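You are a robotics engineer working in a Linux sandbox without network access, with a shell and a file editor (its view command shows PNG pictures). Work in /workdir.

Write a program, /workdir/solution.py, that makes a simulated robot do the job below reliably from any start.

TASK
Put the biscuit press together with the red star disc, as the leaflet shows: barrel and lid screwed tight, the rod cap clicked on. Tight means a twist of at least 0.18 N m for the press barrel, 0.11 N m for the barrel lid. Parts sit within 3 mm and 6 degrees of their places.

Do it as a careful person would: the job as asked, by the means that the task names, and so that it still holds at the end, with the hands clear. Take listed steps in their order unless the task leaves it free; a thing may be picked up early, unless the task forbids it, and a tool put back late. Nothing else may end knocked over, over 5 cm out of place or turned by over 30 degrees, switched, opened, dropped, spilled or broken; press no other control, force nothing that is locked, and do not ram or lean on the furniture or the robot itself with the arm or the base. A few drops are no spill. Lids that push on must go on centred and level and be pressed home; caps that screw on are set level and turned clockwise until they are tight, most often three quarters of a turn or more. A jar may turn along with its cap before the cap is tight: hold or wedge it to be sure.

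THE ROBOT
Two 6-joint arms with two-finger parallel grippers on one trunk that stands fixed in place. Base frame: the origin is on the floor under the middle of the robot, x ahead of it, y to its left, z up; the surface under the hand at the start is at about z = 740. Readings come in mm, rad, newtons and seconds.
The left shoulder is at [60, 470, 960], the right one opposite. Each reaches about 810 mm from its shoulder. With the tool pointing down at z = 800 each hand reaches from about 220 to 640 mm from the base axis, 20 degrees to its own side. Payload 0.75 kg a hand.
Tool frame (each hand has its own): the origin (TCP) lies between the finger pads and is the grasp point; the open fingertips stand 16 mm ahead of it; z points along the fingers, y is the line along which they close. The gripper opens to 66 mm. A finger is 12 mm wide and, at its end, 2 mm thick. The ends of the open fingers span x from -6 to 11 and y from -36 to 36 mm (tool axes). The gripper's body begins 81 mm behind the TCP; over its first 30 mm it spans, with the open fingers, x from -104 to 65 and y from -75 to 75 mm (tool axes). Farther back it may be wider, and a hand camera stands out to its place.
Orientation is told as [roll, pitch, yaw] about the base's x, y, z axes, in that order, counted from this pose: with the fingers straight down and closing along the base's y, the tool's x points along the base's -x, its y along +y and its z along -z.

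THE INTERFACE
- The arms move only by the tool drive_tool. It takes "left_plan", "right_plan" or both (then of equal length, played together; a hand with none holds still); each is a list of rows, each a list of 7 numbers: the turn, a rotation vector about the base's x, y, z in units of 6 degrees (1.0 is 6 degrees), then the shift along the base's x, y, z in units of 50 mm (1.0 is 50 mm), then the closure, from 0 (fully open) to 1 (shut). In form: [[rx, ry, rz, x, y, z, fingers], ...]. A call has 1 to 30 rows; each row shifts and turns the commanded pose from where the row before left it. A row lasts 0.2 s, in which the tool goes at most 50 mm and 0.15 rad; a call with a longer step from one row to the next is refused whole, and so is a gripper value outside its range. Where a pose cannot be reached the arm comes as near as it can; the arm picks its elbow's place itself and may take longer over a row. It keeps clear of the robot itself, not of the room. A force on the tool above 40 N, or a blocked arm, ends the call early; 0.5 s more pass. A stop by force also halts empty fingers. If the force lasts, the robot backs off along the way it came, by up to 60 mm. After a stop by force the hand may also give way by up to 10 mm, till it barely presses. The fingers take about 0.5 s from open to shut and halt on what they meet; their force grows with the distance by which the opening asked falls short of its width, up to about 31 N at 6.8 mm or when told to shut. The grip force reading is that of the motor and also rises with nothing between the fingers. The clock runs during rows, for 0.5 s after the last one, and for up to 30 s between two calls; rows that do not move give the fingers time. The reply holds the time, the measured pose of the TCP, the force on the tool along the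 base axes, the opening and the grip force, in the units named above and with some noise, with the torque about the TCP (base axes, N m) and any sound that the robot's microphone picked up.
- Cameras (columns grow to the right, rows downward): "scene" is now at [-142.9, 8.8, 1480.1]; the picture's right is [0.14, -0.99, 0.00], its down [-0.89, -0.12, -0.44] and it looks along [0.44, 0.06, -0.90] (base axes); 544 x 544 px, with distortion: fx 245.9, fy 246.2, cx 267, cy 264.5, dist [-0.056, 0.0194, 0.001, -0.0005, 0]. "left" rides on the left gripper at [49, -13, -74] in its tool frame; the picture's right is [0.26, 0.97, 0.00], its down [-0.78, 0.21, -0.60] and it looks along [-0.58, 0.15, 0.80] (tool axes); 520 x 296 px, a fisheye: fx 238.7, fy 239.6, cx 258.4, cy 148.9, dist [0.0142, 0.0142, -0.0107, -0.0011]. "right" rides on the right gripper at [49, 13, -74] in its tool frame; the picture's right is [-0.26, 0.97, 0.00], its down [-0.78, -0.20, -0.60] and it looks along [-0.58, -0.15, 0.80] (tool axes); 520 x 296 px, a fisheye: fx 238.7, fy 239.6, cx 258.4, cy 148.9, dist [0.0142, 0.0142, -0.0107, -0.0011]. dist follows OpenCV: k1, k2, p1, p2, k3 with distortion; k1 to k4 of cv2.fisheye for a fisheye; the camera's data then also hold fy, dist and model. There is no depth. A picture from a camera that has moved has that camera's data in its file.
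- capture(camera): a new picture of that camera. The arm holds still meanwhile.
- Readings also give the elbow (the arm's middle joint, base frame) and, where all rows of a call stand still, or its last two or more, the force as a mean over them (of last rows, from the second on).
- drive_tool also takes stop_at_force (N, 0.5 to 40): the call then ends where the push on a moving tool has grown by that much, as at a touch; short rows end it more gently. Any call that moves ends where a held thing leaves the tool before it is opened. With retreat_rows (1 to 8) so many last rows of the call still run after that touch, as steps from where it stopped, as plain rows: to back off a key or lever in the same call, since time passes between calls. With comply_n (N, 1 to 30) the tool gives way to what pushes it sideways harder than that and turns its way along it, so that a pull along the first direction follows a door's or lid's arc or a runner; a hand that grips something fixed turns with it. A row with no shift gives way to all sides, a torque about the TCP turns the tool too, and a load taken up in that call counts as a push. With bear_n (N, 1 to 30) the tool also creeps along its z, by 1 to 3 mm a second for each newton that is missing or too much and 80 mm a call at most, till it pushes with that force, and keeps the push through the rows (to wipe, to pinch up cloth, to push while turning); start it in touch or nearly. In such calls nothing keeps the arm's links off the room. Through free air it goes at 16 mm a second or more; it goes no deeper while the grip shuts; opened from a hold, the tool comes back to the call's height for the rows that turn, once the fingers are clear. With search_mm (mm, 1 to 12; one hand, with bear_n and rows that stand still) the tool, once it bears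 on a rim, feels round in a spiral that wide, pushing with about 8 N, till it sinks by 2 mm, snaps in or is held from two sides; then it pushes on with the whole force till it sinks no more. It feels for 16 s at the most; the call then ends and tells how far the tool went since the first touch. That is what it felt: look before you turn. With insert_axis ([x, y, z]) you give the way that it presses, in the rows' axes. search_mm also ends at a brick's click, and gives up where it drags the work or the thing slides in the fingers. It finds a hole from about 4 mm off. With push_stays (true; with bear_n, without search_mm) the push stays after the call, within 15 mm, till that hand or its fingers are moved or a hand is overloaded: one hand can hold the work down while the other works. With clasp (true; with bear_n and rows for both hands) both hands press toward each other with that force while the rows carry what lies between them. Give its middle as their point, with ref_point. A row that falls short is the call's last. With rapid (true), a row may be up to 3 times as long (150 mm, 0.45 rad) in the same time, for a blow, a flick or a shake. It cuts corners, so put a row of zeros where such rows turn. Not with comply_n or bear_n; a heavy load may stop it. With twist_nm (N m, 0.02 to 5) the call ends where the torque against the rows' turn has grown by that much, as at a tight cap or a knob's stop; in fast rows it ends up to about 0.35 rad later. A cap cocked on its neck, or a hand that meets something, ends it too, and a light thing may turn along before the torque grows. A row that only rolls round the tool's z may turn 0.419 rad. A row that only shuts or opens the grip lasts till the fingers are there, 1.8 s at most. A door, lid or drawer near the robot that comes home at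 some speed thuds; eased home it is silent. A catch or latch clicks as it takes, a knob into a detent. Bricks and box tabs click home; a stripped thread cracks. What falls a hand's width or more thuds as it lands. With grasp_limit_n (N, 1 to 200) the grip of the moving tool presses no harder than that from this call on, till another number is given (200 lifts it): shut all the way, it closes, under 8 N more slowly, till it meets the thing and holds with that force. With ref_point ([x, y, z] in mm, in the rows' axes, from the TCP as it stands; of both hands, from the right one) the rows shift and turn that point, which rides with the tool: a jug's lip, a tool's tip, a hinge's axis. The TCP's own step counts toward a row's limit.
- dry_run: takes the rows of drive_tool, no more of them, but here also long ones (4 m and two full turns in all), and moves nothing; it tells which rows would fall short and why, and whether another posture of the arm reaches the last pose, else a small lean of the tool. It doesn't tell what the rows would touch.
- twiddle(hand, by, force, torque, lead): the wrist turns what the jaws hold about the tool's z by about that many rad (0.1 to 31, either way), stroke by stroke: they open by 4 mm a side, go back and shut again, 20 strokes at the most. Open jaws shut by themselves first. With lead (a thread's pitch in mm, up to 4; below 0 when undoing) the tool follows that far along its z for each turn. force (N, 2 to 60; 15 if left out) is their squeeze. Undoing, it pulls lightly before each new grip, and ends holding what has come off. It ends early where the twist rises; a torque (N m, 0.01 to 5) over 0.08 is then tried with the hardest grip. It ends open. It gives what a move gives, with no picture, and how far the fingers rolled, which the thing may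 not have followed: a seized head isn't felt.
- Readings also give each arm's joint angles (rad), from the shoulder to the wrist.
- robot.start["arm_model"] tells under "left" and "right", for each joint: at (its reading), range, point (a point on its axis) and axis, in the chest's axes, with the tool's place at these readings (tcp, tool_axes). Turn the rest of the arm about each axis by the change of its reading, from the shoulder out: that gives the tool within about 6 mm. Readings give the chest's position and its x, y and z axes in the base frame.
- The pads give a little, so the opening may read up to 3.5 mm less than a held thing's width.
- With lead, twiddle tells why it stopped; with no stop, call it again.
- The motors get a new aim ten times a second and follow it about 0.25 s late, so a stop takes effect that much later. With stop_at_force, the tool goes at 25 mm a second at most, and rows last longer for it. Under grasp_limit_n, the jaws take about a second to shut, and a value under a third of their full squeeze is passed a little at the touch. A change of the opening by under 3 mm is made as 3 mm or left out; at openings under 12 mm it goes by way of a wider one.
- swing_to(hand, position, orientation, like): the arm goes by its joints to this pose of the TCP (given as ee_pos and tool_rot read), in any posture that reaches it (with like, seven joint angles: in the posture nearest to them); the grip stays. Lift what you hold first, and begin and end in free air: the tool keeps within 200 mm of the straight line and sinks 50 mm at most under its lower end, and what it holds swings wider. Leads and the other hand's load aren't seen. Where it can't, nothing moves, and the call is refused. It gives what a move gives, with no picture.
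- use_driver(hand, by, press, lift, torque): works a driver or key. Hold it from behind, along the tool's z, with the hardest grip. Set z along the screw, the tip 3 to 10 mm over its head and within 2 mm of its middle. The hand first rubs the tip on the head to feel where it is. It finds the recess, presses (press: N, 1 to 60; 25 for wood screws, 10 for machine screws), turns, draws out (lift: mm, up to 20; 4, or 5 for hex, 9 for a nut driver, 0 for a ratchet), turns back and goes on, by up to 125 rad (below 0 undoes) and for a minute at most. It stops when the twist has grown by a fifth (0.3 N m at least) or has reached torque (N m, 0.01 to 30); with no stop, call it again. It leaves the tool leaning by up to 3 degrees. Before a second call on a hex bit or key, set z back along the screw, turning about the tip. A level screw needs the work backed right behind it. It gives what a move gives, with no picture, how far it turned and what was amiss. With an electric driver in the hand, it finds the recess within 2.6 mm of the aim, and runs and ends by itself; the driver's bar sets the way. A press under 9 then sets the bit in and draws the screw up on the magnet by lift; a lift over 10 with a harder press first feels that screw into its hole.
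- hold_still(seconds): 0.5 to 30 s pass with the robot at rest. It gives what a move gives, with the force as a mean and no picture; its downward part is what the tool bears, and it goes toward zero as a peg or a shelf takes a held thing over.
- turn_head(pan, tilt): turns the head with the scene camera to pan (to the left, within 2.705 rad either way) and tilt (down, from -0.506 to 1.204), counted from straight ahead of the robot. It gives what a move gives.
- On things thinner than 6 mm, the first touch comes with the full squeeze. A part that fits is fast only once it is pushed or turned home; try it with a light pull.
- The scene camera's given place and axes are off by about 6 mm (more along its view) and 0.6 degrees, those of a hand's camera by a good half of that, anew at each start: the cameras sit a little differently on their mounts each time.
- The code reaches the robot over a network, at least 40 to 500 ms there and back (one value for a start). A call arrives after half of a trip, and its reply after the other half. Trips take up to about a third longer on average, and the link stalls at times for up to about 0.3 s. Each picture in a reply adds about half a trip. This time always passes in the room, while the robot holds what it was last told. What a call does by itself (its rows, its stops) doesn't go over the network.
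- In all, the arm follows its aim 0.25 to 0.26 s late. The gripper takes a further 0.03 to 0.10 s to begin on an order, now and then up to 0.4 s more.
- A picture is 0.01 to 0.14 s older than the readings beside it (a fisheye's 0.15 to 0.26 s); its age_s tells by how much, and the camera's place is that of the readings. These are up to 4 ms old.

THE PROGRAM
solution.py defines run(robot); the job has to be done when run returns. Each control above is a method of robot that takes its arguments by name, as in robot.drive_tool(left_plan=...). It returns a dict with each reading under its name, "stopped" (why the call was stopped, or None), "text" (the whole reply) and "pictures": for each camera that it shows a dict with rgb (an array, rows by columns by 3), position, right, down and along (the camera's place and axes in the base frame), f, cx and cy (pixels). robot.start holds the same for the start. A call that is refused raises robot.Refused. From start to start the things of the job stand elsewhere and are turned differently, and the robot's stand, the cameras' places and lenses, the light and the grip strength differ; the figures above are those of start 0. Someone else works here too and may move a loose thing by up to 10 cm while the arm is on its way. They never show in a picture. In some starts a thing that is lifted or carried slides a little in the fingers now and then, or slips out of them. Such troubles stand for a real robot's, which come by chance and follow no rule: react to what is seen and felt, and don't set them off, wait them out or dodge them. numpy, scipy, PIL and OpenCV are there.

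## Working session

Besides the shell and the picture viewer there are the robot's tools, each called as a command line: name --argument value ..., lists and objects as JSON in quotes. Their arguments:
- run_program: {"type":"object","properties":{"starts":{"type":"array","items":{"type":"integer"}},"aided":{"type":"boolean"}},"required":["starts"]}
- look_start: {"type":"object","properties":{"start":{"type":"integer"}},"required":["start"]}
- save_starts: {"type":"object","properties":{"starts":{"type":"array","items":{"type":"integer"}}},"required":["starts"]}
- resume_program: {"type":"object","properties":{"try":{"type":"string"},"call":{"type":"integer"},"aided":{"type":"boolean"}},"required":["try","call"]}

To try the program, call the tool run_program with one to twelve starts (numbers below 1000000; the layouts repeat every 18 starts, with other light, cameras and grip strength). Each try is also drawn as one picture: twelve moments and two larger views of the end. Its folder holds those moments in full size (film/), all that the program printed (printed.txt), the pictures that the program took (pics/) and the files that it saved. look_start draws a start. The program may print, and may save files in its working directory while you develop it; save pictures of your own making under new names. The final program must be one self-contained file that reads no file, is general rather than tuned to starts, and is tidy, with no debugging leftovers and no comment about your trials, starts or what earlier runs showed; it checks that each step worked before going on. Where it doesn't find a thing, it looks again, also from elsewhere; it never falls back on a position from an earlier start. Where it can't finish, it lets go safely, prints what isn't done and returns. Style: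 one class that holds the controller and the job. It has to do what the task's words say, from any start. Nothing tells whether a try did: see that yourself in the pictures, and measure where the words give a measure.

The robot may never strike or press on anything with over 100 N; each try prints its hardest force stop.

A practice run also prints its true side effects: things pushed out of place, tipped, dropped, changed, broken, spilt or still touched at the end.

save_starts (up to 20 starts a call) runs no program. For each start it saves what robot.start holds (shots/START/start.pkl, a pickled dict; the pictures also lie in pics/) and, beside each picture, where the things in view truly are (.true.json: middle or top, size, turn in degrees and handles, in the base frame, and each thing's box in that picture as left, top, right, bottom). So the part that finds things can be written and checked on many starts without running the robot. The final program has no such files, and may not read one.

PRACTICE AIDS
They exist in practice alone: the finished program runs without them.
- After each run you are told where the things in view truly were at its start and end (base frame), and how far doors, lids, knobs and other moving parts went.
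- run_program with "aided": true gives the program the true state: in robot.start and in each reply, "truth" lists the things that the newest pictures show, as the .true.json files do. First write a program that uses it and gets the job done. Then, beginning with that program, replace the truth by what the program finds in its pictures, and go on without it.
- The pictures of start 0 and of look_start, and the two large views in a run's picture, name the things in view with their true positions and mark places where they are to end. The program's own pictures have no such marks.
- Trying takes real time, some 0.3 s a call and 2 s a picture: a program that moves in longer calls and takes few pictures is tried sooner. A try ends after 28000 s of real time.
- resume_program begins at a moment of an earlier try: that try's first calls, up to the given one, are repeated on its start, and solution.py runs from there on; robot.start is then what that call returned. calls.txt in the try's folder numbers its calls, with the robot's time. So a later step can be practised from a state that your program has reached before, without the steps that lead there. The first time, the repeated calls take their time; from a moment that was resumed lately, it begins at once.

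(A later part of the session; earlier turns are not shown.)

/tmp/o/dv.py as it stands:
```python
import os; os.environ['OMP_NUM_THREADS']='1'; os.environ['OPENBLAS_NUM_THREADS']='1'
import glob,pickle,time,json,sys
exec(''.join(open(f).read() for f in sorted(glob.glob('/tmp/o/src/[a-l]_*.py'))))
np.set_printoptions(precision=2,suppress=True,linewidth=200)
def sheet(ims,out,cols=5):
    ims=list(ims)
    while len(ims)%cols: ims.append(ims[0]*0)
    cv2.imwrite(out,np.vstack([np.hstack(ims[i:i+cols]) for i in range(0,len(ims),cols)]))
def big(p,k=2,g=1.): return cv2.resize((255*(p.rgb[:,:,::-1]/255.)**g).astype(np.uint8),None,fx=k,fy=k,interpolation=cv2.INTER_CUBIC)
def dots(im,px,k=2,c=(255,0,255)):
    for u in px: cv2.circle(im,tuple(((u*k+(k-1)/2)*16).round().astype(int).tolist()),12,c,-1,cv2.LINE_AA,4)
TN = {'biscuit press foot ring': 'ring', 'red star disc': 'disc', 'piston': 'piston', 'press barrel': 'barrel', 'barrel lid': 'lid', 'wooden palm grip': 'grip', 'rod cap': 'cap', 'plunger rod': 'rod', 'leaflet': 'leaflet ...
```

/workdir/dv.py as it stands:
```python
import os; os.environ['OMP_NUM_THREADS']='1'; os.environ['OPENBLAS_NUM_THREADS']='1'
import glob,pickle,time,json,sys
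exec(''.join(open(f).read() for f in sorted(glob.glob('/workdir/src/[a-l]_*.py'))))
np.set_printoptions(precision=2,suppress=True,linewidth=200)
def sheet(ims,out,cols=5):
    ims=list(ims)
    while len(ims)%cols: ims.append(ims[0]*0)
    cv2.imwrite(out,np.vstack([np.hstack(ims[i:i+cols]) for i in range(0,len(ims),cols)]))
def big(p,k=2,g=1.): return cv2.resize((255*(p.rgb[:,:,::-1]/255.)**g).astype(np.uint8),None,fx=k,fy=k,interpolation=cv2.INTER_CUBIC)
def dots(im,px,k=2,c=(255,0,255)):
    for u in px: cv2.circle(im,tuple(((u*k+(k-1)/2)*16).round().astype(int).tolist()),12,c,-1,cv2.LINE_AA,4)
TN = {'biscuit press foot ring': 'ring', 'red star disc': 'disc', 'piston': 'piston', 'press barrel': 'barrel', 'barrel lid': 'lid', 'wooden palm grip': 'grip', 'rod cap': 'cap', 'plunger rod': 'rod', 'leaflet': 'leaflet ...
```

```bash
cd /workdir && python3 calls.py 032_start105 322-342 rod | cut -c1-220; sed -n '/#320 /,/#345 /p' runs/032_start105/log.txt | cut -c1-220; cat calls.py
```

```text
322 drive r [423.4, -90.5, 815.3] [1.2, 0.8, 0.4] 0.01 w 66.0 0.1 rod [436, -17, 745] 90
323 drive r [425.0, -89.9, 815.5] [0.7, 0.1, 1.0] 0.05 w 66.0 0.0 rod [436, -17, 745] 90
325 drive r [419.3, -82.8, 771.0] [-0.7, -1.4, -0.2] 0.02 w 66.0 0.0 rod [436, -17, 745] 90
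327 drive r [419.5, -82.0, 771.6] [1.0, 0.7, -0.7] 0.05 w 27.0 0.0 rod [436, -17, 745] 90
328 drive r [421.4, -79.5, 772.8] [-0.2, -0.2, -0.5] 0.0 w 27.0 0.1 rod [436, -17, 745] 90
329 drive r [424.4, -68.7, 756.2] [-0.3, -0.2, 0.7] 0.02 w 27.0 0.1 rod [436, -17, 745] 90
331 drive r [428.9, -66.9, 755.8] [-7.9, -11.0, 14.6] -0.14 w 26.2 0.1 rod [436, -17, 745] 90
332 drive r [432.4, -63.7, 755.4] [-7.6, -11.1, 13.4] -0.13 w 26.4 0.0 rod [436, -17, 745] 90
333 drive r [435.4, -60.1, 755.5] [-2.8, -1.0, 5.6] -0.12 w 26.5 0.0 rod [436, -17, 745] 90
334 drive r [435.8, -60.0, 755.2] [-6.4, -10.3, 16.7] -0.13 w 26.4 0.1 rod [436, -17, 745] 90
335 drive r [436.3, -59.8, 755.2] [-4.1, -1.9, 3.2] -0.07 w 26.5 0.1 rod [436, -17, 745] 90
336 drive r [436.7, -59.5, 754.9] [-3.1, -12.3, 17.2] -0.14 w 26.5 0.0 rod [436, -17, 745] 90
337 drive r [436.5, -59.0, 755.4] [-1.3, -0.3, 0.4] -0.04 w 26.9 0.1 rod [436, -17, 745] 90
338 drive r [436.8, -59.1, 755.1] [-1.9, -5.8, 13.7] -0.1 w 26.9 0.1 rod [436, -17, 745] 90
339 drive r [436.6, -59.0, 754.9] [3.4, -1.8, 7.3] 0.08 w 9.0 32.8 rod [442, -17, 745] 90
340 drive r [428.1, -59.1, 783.0] [1.7, 0.5, -0.8] 0.05 w 8.8 32.4 rod [433, -18, 773] 90
342 drive r [394.1, -93.5, 923.6] [2.3, 1.2, -1.1] 0.02 w 8.8 32.7 rod [400, -53, 914] 89
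#320 t719    lies [('rod', [436.0, -17.0, 745.0], 90, -14.0)] (array([439.4,   3.8, 748.2]), 87, np.float64(0.59))
#320 t719 plan rod right cost 4.9 lean -60 h 134 w 26.6 [0.7 0.6 1.6 0.5 0.6 2.1]
#323 t735 r leaflet 0.72/22 d0.0,0.0 s0
#325 t743 r rod 0.38/142 d9.7,1.3 s4
#329 t749 r rod 0.38/155 d12.9,0.8 s6
  #333 drive_tool STOPPED stopped in row 4 (right hand): the force on the tool passed its limit at 48 N (the readings are from after the stop); the commanded pose is now the measured one | time: 754.0 left_ee_pos: [253.1
  #335 drive_tool STOPPED stopped in row 4 (right hand): the force on the tool passed its limit at 43 N (the readings are from after the stop); the commanded pose is now the measured one | time: 756.9 left_ee_pos: [253.1
  #337 drive_tool STOPPED stopped in row 5 (right hand): the force on the tool passed its limit at 40 N (the readings are from after the stop); the commanded pose is now the measured one | time: 760.1 left_ee_pos: [253.1
#338 t762 grip rod at [-8.2 -9.5 11.5] axis [-49.3  -2.6 -29.1]
#339 t763    width 9.0 32.8
#340 t766 r rod 0.49/156 d15.9,7.6 s65
#341 t766 r rod 0.42/160 d9.3,1.1 s8
#347 t788 l open press 0.38/470 d1.6,0.3 s1 | piston 0.40/195 d2.0,2.0 s3 | rod 0.47/123 d6.8,0.8 s5
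#356 t813 l open press 0.43/405 d2.4,0.2 s1 | piston 0.59/205 d0.7,2.2 s4 | rod! 0.23/147 d4.0,3.9 s0
#357 t813 r rod 0.41/137 d3.6,1.9 s201
#357 t813 miss [-4.9  4.4 28.6] 4.04
#361 t820 l open press 0.44/403 d0.3,0.1 s1 | piston 0.53/194 d0.7,1.8 s0 | rod 0.47/154 d20.5,9.0 s60
#362 t820 r rod 0.68/203 d9.5,4.1 s31
#362 t820 miss [ 7.8  1.4 16.4] 3.37
#367 t828 l open press 0.43/402 d0.3,0.1 s2 | piston 0.48/190 d0.8,1.6 s1 | rod 0.44/166 d5.0,2.1 s4
#368 t828 r rod 0.67/203 d0.9,0.6 s0
#368 t828 miss [-1.8 -1.6 -1.5] 1.43
#370 t831 l open press 0.44/402 d0.3,0.1 s2 | piston 0.49/193 d0.7,1.6 s1 | rod 0.49/166 d5.7,1.1 s2
#371 t831 r rod 0.69/203 d1.0,0.6 s0
#371 t831 miss [ 1.3 -0.   0.3] 0.65
#372 t833 sank rod 149.65 [  2.2  -3.3 139.9] [-0.4, -1.8, -1.0] [('rod', [311.0, 16.0, 960.0], 3, 129.0), ('ring', [307.0, 19.0, 760.0], 0, -103.0)]
#373 t835 lowered rod 127.94 0 [  3.3  -1.3 129.9] [0.5, -1.2, 2.9] [('rod', [307.0, 18.0, 950.0], 0, 130.0), ('ring', [307.0, 19.0, 760.0], 0, -103.0)]
#374 t838 lowered rod 117.89 0.88 [  3.9  -1.2 123.7] [0.3, -0.3, 6.8] [('rod', [307.0, 19.0, 944.0], 0, 130.0), ('ring', [307.0, 19.0, 760.0], 0, -103.0)]
#375 t840 lowered rod 111.7 3.49 [  2.3  -1.3 115.5] [1.5, 2.1, 9.0] [('rod', [306.0, 19.0, 936.0], 1, 131.0), ('ring', [307.0, 19.0, 760.0], 0, -103.0)]
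#376 t842 lowered rod 103.51 5.21 [  1.1  -2.5 102.4] [0.6, 1.7, 8.6] [('rod', [306.0, 17.0, 923.0], 1, 131.0), ('ring', [307.0, 19.0, 760.0], 0, -103.0)]
#377 t844 lowered rod 90.38 4.7 [ 1.8 -1.1 92. ] [-0.2, -0.1, 9.2] [('rod', [306.0, 19.0, 912.0], 1, 132.0), ('ring', [307.0, 19.0, 760.0], 0, -103.0)]
#378 t846 lowered rod 80.04 5.45 [ 2.  -1.5 80. ] [-0.4, 2.0, 9.3] [('rod', [306.0, 18.0, 900.0], 1, 132.0), ('ring', [307.0, 19.0, 760.0], 0, -103.0)]
#379 t848 lowered rod 68.02 5.44 [ 1.  -2.  65.2] [1.3, 1.0, 8.0] [('rod', [305.0, 18.0, 885.0], 1, 132.0), ('ring', [307.0, 19.0, 760.0], 0, -103.0)]
#380 t850 lowered rod 53.16 4.15 [ 2.  -1.3 55.4] [0.3, 0.5, 9.2] [('rod', [306.0, 18.0, 876.0], 1, 133.0), ('ring', [307.0, 19.0, 760.0], 0, -103.0)]
#381 t852 lowered rod 43.38 5.15 [ 2.2 -1.  43.8] [0.5, 0.1, 8.4] [('rod', [306.0, 18.0, 864.0], 1, 133.0), ('ring', [307.0, 19.0, 760.0], 0, -103.0)]
#382 t854 lowered rod 31.81 5.34 [ 4.3  3.9 41.2] [0.5, -4.0, 14.8] [('rod', [306.0, 21.0, 861.0], 1, 135.0), ('ring', [307.0, 19.0, 760.0], 0, -103.0)]
#383 t856 lowered rod 31 9.58 [ 3.9  1.8 38.4] [0.5, -2.0, 21.9] [('rod', [307.0, 19.0, 861.0], 0, 136.0), ('ring', [307.0, 19.0, 760.0], 0, -103.0)]
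#384 t858 lowered rod 32.37 12.9 [ 3.1  2.4 36.9] [0.3, -2.1, 21.7] [('rod', [306.0, 20.0, 861.0], 0, 136.0), ('ring', [307.0, 19.0, 760.0], 0, -103.0)]
#385 t860 lowered rod 31 14.94 [ 0.9 -0.3 32. ] [0.3, 1.3, 22.2] [('rod', [305.0, 18.0, 861.0], 1, 136.0), ('ring', [307.0, 19.0, 760.0], 0, -103.0)]
#389 t865 l open press 0.40/428 d1.1,0.2 s32 | rod 0.58/155 d0.0,0.0 s0
#390 t865 l open press 0.40/424 d0.2,0.2 s1 | rod 0.59/155 d0.1,0.2 s0
#391 t865 r open press 0.58/321 d1.4,0.6 s1 | rod 0.55/161 d1.6,0.6 s5
#391 t865 confirm rod 41 [ 0.   0.2 41.8] 0.1
#391 t865     open press est [306.2  23.  804.3] tilt 0.1 rel [0. 0. 0.] true ([307.0, 20.0, 760.0], 0, -103.0)
#391 t865     rod est [306.2  23.3 861.6] tilt 0.2 rel [ 0.   0.2 41.8] true ([307.0, 20.0, 861.0], 0, 137.0)
#391 t865 CHECKPOINT fit_rod
#391 t865 plan lid right cost 1.2 lean -12 h 14 w 66.0 [ 0.7  0.8  1.2 -0.1  1.1 -0.3]
#401 t897 r lid 0.70/251 d3.0,0.9 s2
#404 t901 r lid 0.67/317 d1.0,0.3 s3
#409 t908 grip lid at [ 0.2  0.6 -0.2] axis [-12.8  -0.5 -55.8]
#410 t909    width 53.2 32.8
#411 t911 r lid 0.66/367 d1.5,0.3 s3
#412 t911 r lid 0.58/329 d1.3,0.5 s1
#419 t931 l open press 0.37/220 d2.2,0.3 s0 | rod 0.44/115 d0.2,0.1 s0 | lid 0.59/101 d2.2,0.6 s1
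#429 t970 DROP lid 90 90 [444. -30. 740.]
#432 t975 CHECKPOINT drop lid
#435 t980 SETBACK fit_lid the lid isn't between the fingers
#435 t980 FIND lid
#440 t996 r leaflet 0.79/124 d0.0,0.0 s0
#441 t996 detected lid 0.56 [537.9 -79.  764.4] tilt 179
#441 t996    lies [('lid', [536.0, -83.0, 750.0], 180, 84.0)] (array([538. , -78.9, 754.4]), 179, np.float64(0.56))
#441 t996 RESTAGE lid
#441 t996 plan lid right cost 12.0 lean -144 h 10 w 66.0 [ 0.8  0.7  1.5 -0.8  0.5 -1.9]
#442 t1031 r lid 0.61/200 d0.0,0.0 s0 | leaflet 0.67/22 d0.0,0.0 s0
#444 t1035 r lid 0.75/335 d2.1,0.8 s1
#446 t1038 r lid 0.75/380 d0.2,1.1 s1
#447 t1038 grip lid at [ 0.3 -0.2 -0.3] axis [-33.9  -0.1  46.2]
#448 t1040    width 53.4 32.8
#449 t1042 r lid 0.74/478 d1.1,1.1 s4
#450 t1042 r lid 0.66/452 d0.4,1.1 s0
#457 t1062 r lid 0.42/450 d0.1,1.1 s5
#463 t1072 r lid 0.58/378 d1.4,1.0 s0
#463 t1072 plan lid right cost 1.3 lean -90 h 10 w 66.0 [ 0.1  0.3  1.9 -0.   1.  -1.7]
#469 t1088 detected lid 0.47 [ 440.8 -412.1  771.1] tilt 90
#469 t1088 plan lid right cost 1.3 lean -90 h 10 w 66.0 [0.1 0.4 1.9 0.  1.  1.4]
#471 t1102 r lid 0.55/247 d0.0,0.0 s0
#472 t1102 detected lid 0.47 [ 444.1 -429.7  770.9] tilt 90
#472 t1102 plan lid right cost 1.2 lean -90 h 10 w 66.0 [ 0.1  0.2  2.   0.   0.8 -1.7]
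#474 t1117 r lid 0.52/252 d0.0,0.0 s0
#476 t1122 r lid 0.44/339 d2.1,1.2 s1
#478 t1125 r lid 0.47/428 d0.6,0.1 s1
#480 t1127 grip lid at [0.  0.  1.2] axis [-57.3  -0.4  -0.2]
#481 t1128    width 52.9 33.0
#482 t1131 r lid 0.58/555 d0.5,0.2 s1
#483 t1131 r lid 0.56/524 d0.5,0.2 s0
#490 t1151 l open press 0.42/259 d2.8,0.7 s1 | rod 0.34/144 d1.7,0.4 s0 | lid 0.68/268 d2.0,0.6 s1
#496 t1168 l open press 0.47/175 d1.3,0.2 s0 | rod 0.48/138 d1.4,0.3 s0 | lid 0.73/243 d0.8,0.3 s1
#497 t1168 r rod 0.39/56 d1.4,0.5 s1 | lid 0.45/523 d0.0,0.1 s0
#497 t1168 miss [ 1.4  0.1 30.9] 0.33
#500 t1173 l open press 0.60/184 d1.3,0.2 s4 | rod 0.30/61 d0.6,0.1 s5 | lid 0.64/231 d0.4,0.2 s0
#501 t1173 r rod 0.37/133 d1.5,0.5 s2 | lid 0.43/500 d0.1,0.2 s0
#501 t1173 miss [0.6 0.5 0.1] 0.43
#503 t1178 sank lid 187 [ -0.7  -0.4 175.9] [-1.9, -1.7, 1.4] [('lid', [306.0, 20.0, 925.0], 1, -3.0), ('ring', [307.0, 20.0, 760.0], 0, -103.0)]
#504 t1180 lowered lid 163.95 0 [  2.9   0.6 161.7] [-2.7, -2.2, 1.6] [('lid', [310.0, 20.0, 911.0], 0, -3.0), ('ring', [307.0, 20.0, 760.0], 0, -103.0)]
#505 t1181 lowered lid 159 0.0 [  1.9  -0.2 157.5] [0.1, 0.3, 0.3] [('lid', [309.0, 20.0, 907.0], 0, -3.0), ('ring', [307.0, 20.0, 760.0], 0, -103.0)]
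#506 t1181 l open press 0.52/116 d0.6,0.0 s0 | rod 0.51/73 d0.5,0.3 s2 | lid 0.71/189 d0.4,0.4 s0
#507 t1181 r open press 0.75/91 d0.4,0.4 s1 | rod 0.45/118 d0.2,0.7 s1 | lid 0.46/489 d0.1,0.3 s0
#507 t1181 miss [ 2.  -0.5  1.4] 0.12
#509 t1184 l open press 0.48/109 d0.6,0.0 s0 | rod 0.50/76 d0.4,0.2 s1 | lid 0.68/189 d0.3,0.3 s1
#510 t1184 r open press 0.69/111 d0.1,0.3 s0 | rod 0.48/106 d0.2,0.2 s0 | lid 0.45/489 d0.1,0.3 s0
#510 t1184 miss [ 0.8 -0.3 -0.3] 0.22
#518 t1198 sank lid 153 [ -0.3  -0.7 141.9] [-2.0, -1.4, 1.5] [('lid', [307.0, 19.0, 891.0], 2, -1.0), ('ring', [307.0, 20.0, 760.0], 0, -103.0)]
#519 t1200 lowered lid 133 0 [  0.4   1.2 131.3] [-1.7, -0.8, 2.0] [('lid', [307.0, 21.0, 881.0], 0, -1.0), ('ring', [307.0, 20.0, 760.0], 0, -103.0)]
#520 t1200 l rod 0.41/102 d0.6,0.2 s4 | lid 0.72/151 d0.6,0.4 s0
#521 t1200 r open press 0.73/262 d0.9,0.9 s3 | rod 0.41/56 d0.3,0.1 s0 | lid 0.39/329 d0.1,0.5 s1
#521 t1200 miss [0.5 1.  0.9] 0.02
#524 t1205 sank lid 128 [ -0.4   0.2 124.4] [-1.2, -1.9, 4.1] [('lid', [307.0, 20.0, 874.0], 0, -1.0), ('ring', [307.0, 20.0, 760.0], 0, -103.0)]
#525 t1207 lowered lid 121 0.0 [ -0.1   0.7 124.3] [-2.2, -3.4, 4.7] [('lid', [307.0, 20.0, 874.0], 0, -1.0), ('ring', [307.0, 20.0, 760.0], 0, -104.0)]
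#529 t1213 r open press 0.68/103 d0.6,0.3 s0 | lid 0.67/197 d0.0,0.0 s1
#530 t1213 l lid 0.75/161 d1.7,0.6 s1 | rod 0.60/107 d0.6,0.1 s11
#531 t1213 r open press 0.71/102 d0.7,0.2 s4 | lid 0.67/195 d1.5,0.2 s9 | rod 0.46/70 d0.2,0.3 s0
#531 t1213 confirm lid 124 [  0.1   0.5 123.8] 0.11
#531 t1213 plan lid left cost 0.2 lean 0 h 10 w 66.0 [-1.1  0.6  1.1 -0.   1.4 -0. ]
#537 t1234 l open press 0.43/235 d1.8,0.2 s0 | lid 0.45/213 d0.6,0.6 s1
#539 t1237 l open press 0.40/273 d2.3,0.4 s6 | lid 0.43/254 d0.6,0.1 s2
#549 t1256 l open press 0.52/339 d1.7,0.2 s1 | lid 0.48/319 d0.6,0.2 s0
#550 t1256 l open press 0.52/351 d1.5,0.2 s1 | lid 0.46/326 d0.7,0.4 s1 | rod 0.46/223 d0.2,0.1 s0
#557 t1269 turned -1.51 0.04 10.33 [305.1, 19.3, 889.5] [1.0, 0.7, 4.0] [('lid', [307.0, 22.0, 874.0], 1, -62.0), ('ring', [306.0, 23.0, 760.0], 0, -106.0)]
#559 t1273 turned -0.41 0.05 3.98 [304.1, 18.9, 888.2] [0.5, -3.0, 11.7] [('lid', [306.0, 24.0, 873.0], 0, -126.0), ('ring', [306.0, 24.0, 760.0], 0, -106.0)]
#560 t1276 turned 0.7 0.01 1.77 [301.3, 19.5, 887.4] [-2.5, 1.5, 10.5] [('lid', [305.0, 25.0, 872.0], 0, 171.0), ('ring', [305.0, 25.0, 760.0], 0, -108.0)]
#561 t1278 turned 1.8 -0.01 -0.26 [301.0, 19.7, 886.9] [-2.2, 1.4, 14.0] [('lid', [306.0, 24.0, 872.0], 1, 108.0), ('ring', [305.0, 25.0, 760.0], 1, -109.0)]
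#562 t1280 turned 2.59 0.0 5.78 [301.4, 20.5, 886.7] [-1.1, 3.3, 14.2] [('lid', [306.0, 24.0, 872.0], 1, 63.0), ('ring', [305.0, 25.0, 761.0], 1, -109.0)]
#567 t1294 l open press 0.60/263 d5.1,0.1 s3 | lid 0.44/309 d2.6,0.0 s3 | rod 0.46/194 d2.2,0.5 s8
#572 t1304 turned -1.5 0.02 3.81 [302.9, 23.0, 886.7] [0.8, 0.2, 7.0] [('lid', [306.0, 27.0, 871.0], 0, 0.0), ('ring', [305.0, 27.0, 760.0], 0, -111.0)]
#574 t1308 turned -0.4 0.03 0.31 [302.5, 22.7, 885.9] [3.3, -5.0, 14.7] [('lid', [305.0, 27.0, 870.0], 0, -63.0), ('ring', [305.0, 27.0, 760.0], 0, -111.0)]
#575 t1310 turned 0.7 0.04 6.3 [299.9, 23.9, 884.4] [0.2, -1.3, 12.0] [('lid', [304.0, 29.0, 870.0], 0, -126.0), ('ring', [304.0, 29.0, 760.0], 0, -113.0)]
#576 t1313 turned 1.8 0.07 5.15 [299.6, 24.3, 882.9] [1.0, -1.7, 13.3] [('lid', [304.0, 29.0, 869.0], 0, 171.0), ('ring', [304.0, 29.0, 760.0], 0, -114.0)]
#577 t1315 turned 2.6 0.01 4.95 [299.6, 25.3, 882.4] [-0.6, 1.9, 11.0] [('lid', [304.0, 29.0, 869.0], 0, 125.0), ('ring', [304.0, 29.0, 760.0], 0, -114.0)]
#582 t1329 l open press 0.62/220 d5.8,0.1 s3 | lid 0.44/334 d2.9,0.3 s2 | rod 0.47/196 d0.9,0.2 s1
#591 t1344 turned -1.48 0.03 4.69 [301.5, 27.0, 886.1] [0.2, 1.3, 5.4] [('lid', [303.0, 31.0, 869.0], 0, 62.0), ('ring', [303.0, 31.0, 760.0], 0, -115.0)]
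#593 t1348 turned -0.38 0.05 8.43 [299.2, 27.5, 885.1] [1.3, -4.3, 13.2] [('lid', [301.0, 32.0, 868.0], 0, -1.0), ('ring', [301.0, 32.0, 760.0], 0, -118.0)]
#594 t1351 turned 0.71 -0.02 9.19 [298.2, 27.6, 884.0] [-1.6, -1.2, 11.0] [('lid', [302.0, 33.0, 868.0], 1, -64.0), ('ring', [301.0, 33.0, 760.0], 0, -120.0)]
#595 t1354 turned 1.82 0.02 8.48 [297.9, 27.8, 883.1] [-1.3, 0.0, 14.2] [('lid', [302.0, 32.0, 867.0], 1, -127.0), ('ring', [301.0, 34.0, 761.0], 1, -121.0)]
#596 t1356 turned 2.6 0.03 9.52 [297.9, 29.7, 882.5] [-4.3, 4.8, 11.4] [('lid', [302.0, 33.0, 867.0], 0, -171.0), ('ring', [302.0, 34.0, 760.0], 0, -122.0)]
#601 t1369 l open press 0.67/207 d5.8,0.1 s3 | lid 0.39/309 d2.7,0.3 s2 | rod 0.44/198 d0.9,0.1 s1
#605 t1377 turned -1.52 0.19 19.9 [299.3, 33.4, 885.1] [-0.2, -0.6, 10.4] [('lid', [300.0, 36.0, 866.0], 0, 127.0), ('ring', [300.0, 36.0, 760.0], 0, -142.0)]
#607 t1380 turned -1.31 0.26 15.03 [298.8, 33.5, 884.9] [1.0, -0.6, 15.5] [('lid', [299.0, 36.0, 866.0], 0, 116.0), ('ring', [299.0, 36.0, 760.0], 0, -149.0)]
#608 t1382 turned -1.11 0.28 15.57 [298.9, 33.8, 884.9] [-1.5, 0.6, 13.5] [('lid', [299.0, 37.0, 866.0], 0, 104.0), ('ring', [299.0, 37.0, 760.0], 0, -160.0)]
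#612 t1386 l open press 0.34/322 d5.7,0.4 s3 | lid 0.48/252 d0.0,0.0 s0
#613 t1386 r open press 0.61/121 d4.1,0.4 s1
#614 t1386 l open press 0.49/206 d1.6,0.2 s1 | lid 0.48/256 d0.0,0.3 s0 | rod 0.60/182 d0.4,0.8 s2
#614 t1386 confirm lid 116 [ -0.1  -0.  115.8] 0.47
#614 t1386     closed press est [297.9  37.7 808.3] tilt 0.2 rel [0. 0. 0.] true ([298.0, 36.0, 760.0], 0, -159.0)
#614 t1386     rod est [297.8  37.9 860.8] tilt 0.2 rel [ 0.  0. 41.] true ([298.0, 36.0, 861.0], 0, 78.0)
#614 t1386 CHECKPOINT fit_lid
#614 t1386 plan grip right cost 0.8 lean -12 h 14 w 66.0 [ 0.9  0.3  2.1 -0.2  0.6  0.8]
#620 t1419 r grip 0.55/323 d3.1,0.3 s3
#623 t1423 r grip 0.53/376 d0.6,1.0 s1
#625 t1425 grip grip at [-0.4  0.1  0.9] axis [-11.6  -0.  -56.1]
#626 t1426    width 44.9 32.7
#627 t1429 r grip 0.64/444 d0.5,0.1 s1
#628 t1429 r grip 0.60/395 d0.6,0.1 s0
#638 t1459 l closed press 0.64/211 d2.8,0.3 s1 | rod 0.39/99 d1.4,0.1 s0 | grip 0.39/205 d0.7,1.0 s0
#643 t1475 l closed press 0.63/228 d2.3,0.2 s1 | rod 0.49/93 d0.6,0.1 s0 | grip 0.34/162 d2.3,0.7 s3
#644 t1475 r closed press 0.66/75 d1.1,0.2 s1 | rod 0.62/48 d0.3,0.1 s0 | grip 0.53/393 d0.4,0.5 s2
#644 t1475 miss [ 1.   2.3 18.1] 0.35
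#647 t1480 l closed press 0.59/230 d0.3,0.1 s0 | rod 0.52/77 d0.7,0.2 s0 | grip 0.34/162 d2.3,0.6 s1
#648 t1480 r closed press 0.61/111 d1.0,0.2 s1 | grip 0.49/391 d0.5,0.2 s7
#648 t1480 miss [ 0.1  0.2 -0.1] 0.22
#649 t1483 sank grip 200 [ -0.4   0.2 192. ] [-0.7, -3.8, -0.3] [('grip', [298.0, 36.0, 943.0], 1, 110.0), ('ring', [298.0, 36.0, 760.0], 0, -159.0)]
#650 t1485 lowered grip 180.03 0 [ -0.8   0.1 181.7] [3.1, 5.5, 0.1] [('grip', [298.0, 36.0, 933.0], 0, 110.0), ('ring', [298.0, 36.0, 760.0], 0, -159.0)]
#651 t1487 lowered grip 169.67 0.74 [ -0.9  -1.4 168.5] [1.3, 1.8, 1.6] [('grip', [298.0, 35.0, 919.0], 0, 110.0), ('ring', [298.0, 36.0, 760.0], 0, -159.0)]
#652 t1489 lowered grip 165 0.22 [ -0.1  -0.3 167.9] [-1.1, -3.7, 2.7] [('grip', [298.0, 36.0, 919.0], 0, 110.0), ('ring', [298.0, 36.0, 760.0], 0, -159.0)]
#653 t1490 lowered grip 165 1.53 [  0.3   0.7 167.8] [0.5, 0.8, 13.4] [('grip', [299.0, 37.0, 919.0], 0, 110.0), ('ring', [298.0, 36.0, 760.0], 0, -159.0)]
#657 t1496 r closed press 0.58/125 d1.2,0.2 s0 | grip 0.13/399 d0.0,0.0 s0
#658 t1496 l closed press 0.54/232 d0.4,0.1 s0 | grip 0.42/216 d1.9,1.7 s3 | rod 0.54/38 d0.3,0.0 s1
#659 t1496 r closed press 0.57/129 d0.8,0.1 s1 | grip 0.36/301 d0.5,1.0 s8 | rod 0.48/28 d0.6,0.2 s1
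#659 t1496 confirm grip 167 [  0.4   0.9 167.5] 1.01
#659 t1496     closed press est [297.8  38.9 808.3] tilt 0.2 rel [0. 0. 0.] true ([298.0, 36.0, 760.0], 0, -159.0)
#659 t1496     plunger est [297.8  38.8 860.9] tilt 0.1 rel [ 0.  -0.1 41.1] true ([298.0, 36.0, 861.0], 0, 78.0)
#659 t1496 CHECKPOINT fit_grip
#659 t1496 plan cap right cost 1.1 lean -12 h 10 w 40 [ 0.5  0.3  2.  -0.2  0.8  1.6]
#664 t1510 cap top 1.0 1.5 73.07809 61.65258 74.60812
#665 t1514 r cap 0.61/136 d2.4,0.4 s1
#666 t1514 cap top 1.0 1.76 38.64386 30.45377 40.960335
#669 t1519 r cap 0.59/177 d0.6,0.4 s0
#670 t1519 cap top 1.0 1.86 29.158014 23.345747 32.671455
#673 t1525 grip cap at [-0.  -0.   0.6] axis [-11.8  -0.2 -56.1]
#674 t1526    width 18.9 33.1
#675 t1529 r cap 0.54/210 d0.7,0.7 s0
#676 t1529 cap top 1.0 1.87 22.975946 15.865266 22.635864
#676 t1529 r cap 0.53/150 d0.8,1.0 s1
#683 t1553 l closed press 0.54/212 d1.9,0.3 s1 | plunger 0.40/266 d2.4,0.5 s3
#683 t1553 cap top 1.0 -0.1 62.66738 40.2268 82.36258
#688 t1568 l closed press 0.55/224 d1.6,0.0 s0 | plunger 0.44/250 d0.7,0.2 s1
#688 t1568 cap top 1.0 0.17 7.5534368 3.3386962 7.406234
#689 t1568 r closed press 0.51/60 d3.3,0.4 s5 | plunger 0.37/277 d1.2,0.8 s3
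#689 t1568 cap top 1.0 1.85 9.1678095 2.9520628 7.2282705
#689 t1568 miss [-0.8 -0.1 13.5] 0.65
#692 t1573 l closed press 0.53/227 d1.0,0.1 s9 | plunger 0.38/245 d0.4,0.2 s2
#692 t1573 cap top 1.0 0.24 7.8969717 4.1521316 5.969698
#693 t1573 r closed press 0.52/65 d1.1,0.2 s3 | plunger 0.39/253 d1.2,0.3 s3
#693 t1573 cap top 1.0 1.92 8.711606 3.1336012 8.696976
#693 t1573 miss [1.1 0.8 1.8] 1.08
#701 t1586 sank cap 200 [ -0.2  -1.3 192.9] [-0.7, -1.3, 2.5] [('cap', [298.0, 36.0, 941.0], 1, 45.0), ('ring', [298.0, 36.0, 760.0], 0, -159.0)]
#702 t1588 lowered cap 191 0 [  0.3   0.6 193.2] [2.0, 3.3, 1.7] [('cap', [299.0, 37.0, 941.0], 1, 45.0), ('ring', [298.0, 36.0, 760.0], 0, -159.0)]
#703 t1590 snap_on 10 3.63 [2.5, 3.9, 9.8] [('cap', [297.0, 35.0, 940.0], 1, 45.0), ('ring', [298.0, 36.0, 760.0], 0, -159.0)]
#704 t1591 snap_on 15 3.31 [2.9, 6.0, 15.0] [('cap', [297.0, 35.0, 940.0], 2, 45.0), ('ring', [298.0, 36.0, 760.0], 0, -159.0)]
  #705 SOUND heard: snap
#706 t1594 snap_on 20 2.41 [4.0, 7.3, 25.1] [('cap', [297.0, 34.0, 939.0], 1, 45.0), ('ring', [298.0, 36.0, 760.0], 0, -159.0)]
#710 t1600 r closed press 0.55/132 d1.5,0.1 s0 | cap 0.53/115 d0.0,0.0 s1
#711 t1600 l closed press 0.53/225 d0.7,0.2 s2 | cap 0.38/73 d0.9,0.5 s1 | plunger 0.42/211 d0.4,0.3 s1
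#712 t1600 r closed press 0.55/125 d1.4,0.1 s1 | cap 0.50/115 d0.2,0.8 s1 | plunger 0.33/236 d0.4,0.2 s0
#712 t1600 confirm cap 192 [  0.1  -0.1 191.1] 0.39
#712 t1600     closed press est [297.9  39.1 808.3] tilt 0.2 rel [0. 0. 0.] true ([298.0, 36.0, 760.0], 0, -159.0)
#712 t1600     cap est [298.   39.4 939.4] tilt 0.5 rel [  0.1  -0.1 191.1] true ([298.0, 36.0, 939.0], 0, 45.0)
#712 t1600     plunger est [298.   39.2 860.8] tilt 0.2 rel [ 0.1 -0.  41. ] true ([298.0, 36.0, 861.0], 0, 78.0)
#712 t1600 CHECKPOINT fit_cap
real 2731 cpu 225 pics 150 errors {'left': [-0.2, 0.7, -0.9, 2.3, 2.2, 0.1], 'right': [0.7, 0.3, -0.9, -0.5, -0.2, 2.9]}
import pickle,sys,glob
d=glob.glob('runs/*'+sys.argv[1]+'*')[-1]; lo,hi=map(int,sys.argv[2].split('-')); L=pickle.load(open(d+'/log.pkl','rb')) if 0 else None
exec(open('dv.py').read())
L=pickle.load(open(d+'/log.pkl','rb'))
for n,k,kw,r in L['calls']:
    if lo<=n<=hi and k!='capture':
        h=kw.get('hand') or ('left' if 'left_plan' in kw else 'right')
        T={TN.get(t['name']):t for t in r.get('truth') or []}
        print(n,k[:5],h[0],r[h+'_ee_pos'],r[h+'_ft_force'],r[h+'_ft_torque'][2],'w',r[h+'_width'],r[h+'_grasp_force'],*[f"{x} {[int(v) for v in T[x]['centre']]} {T[x]['tilt']}" for x in sys.argv[3:] if x in T])
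```

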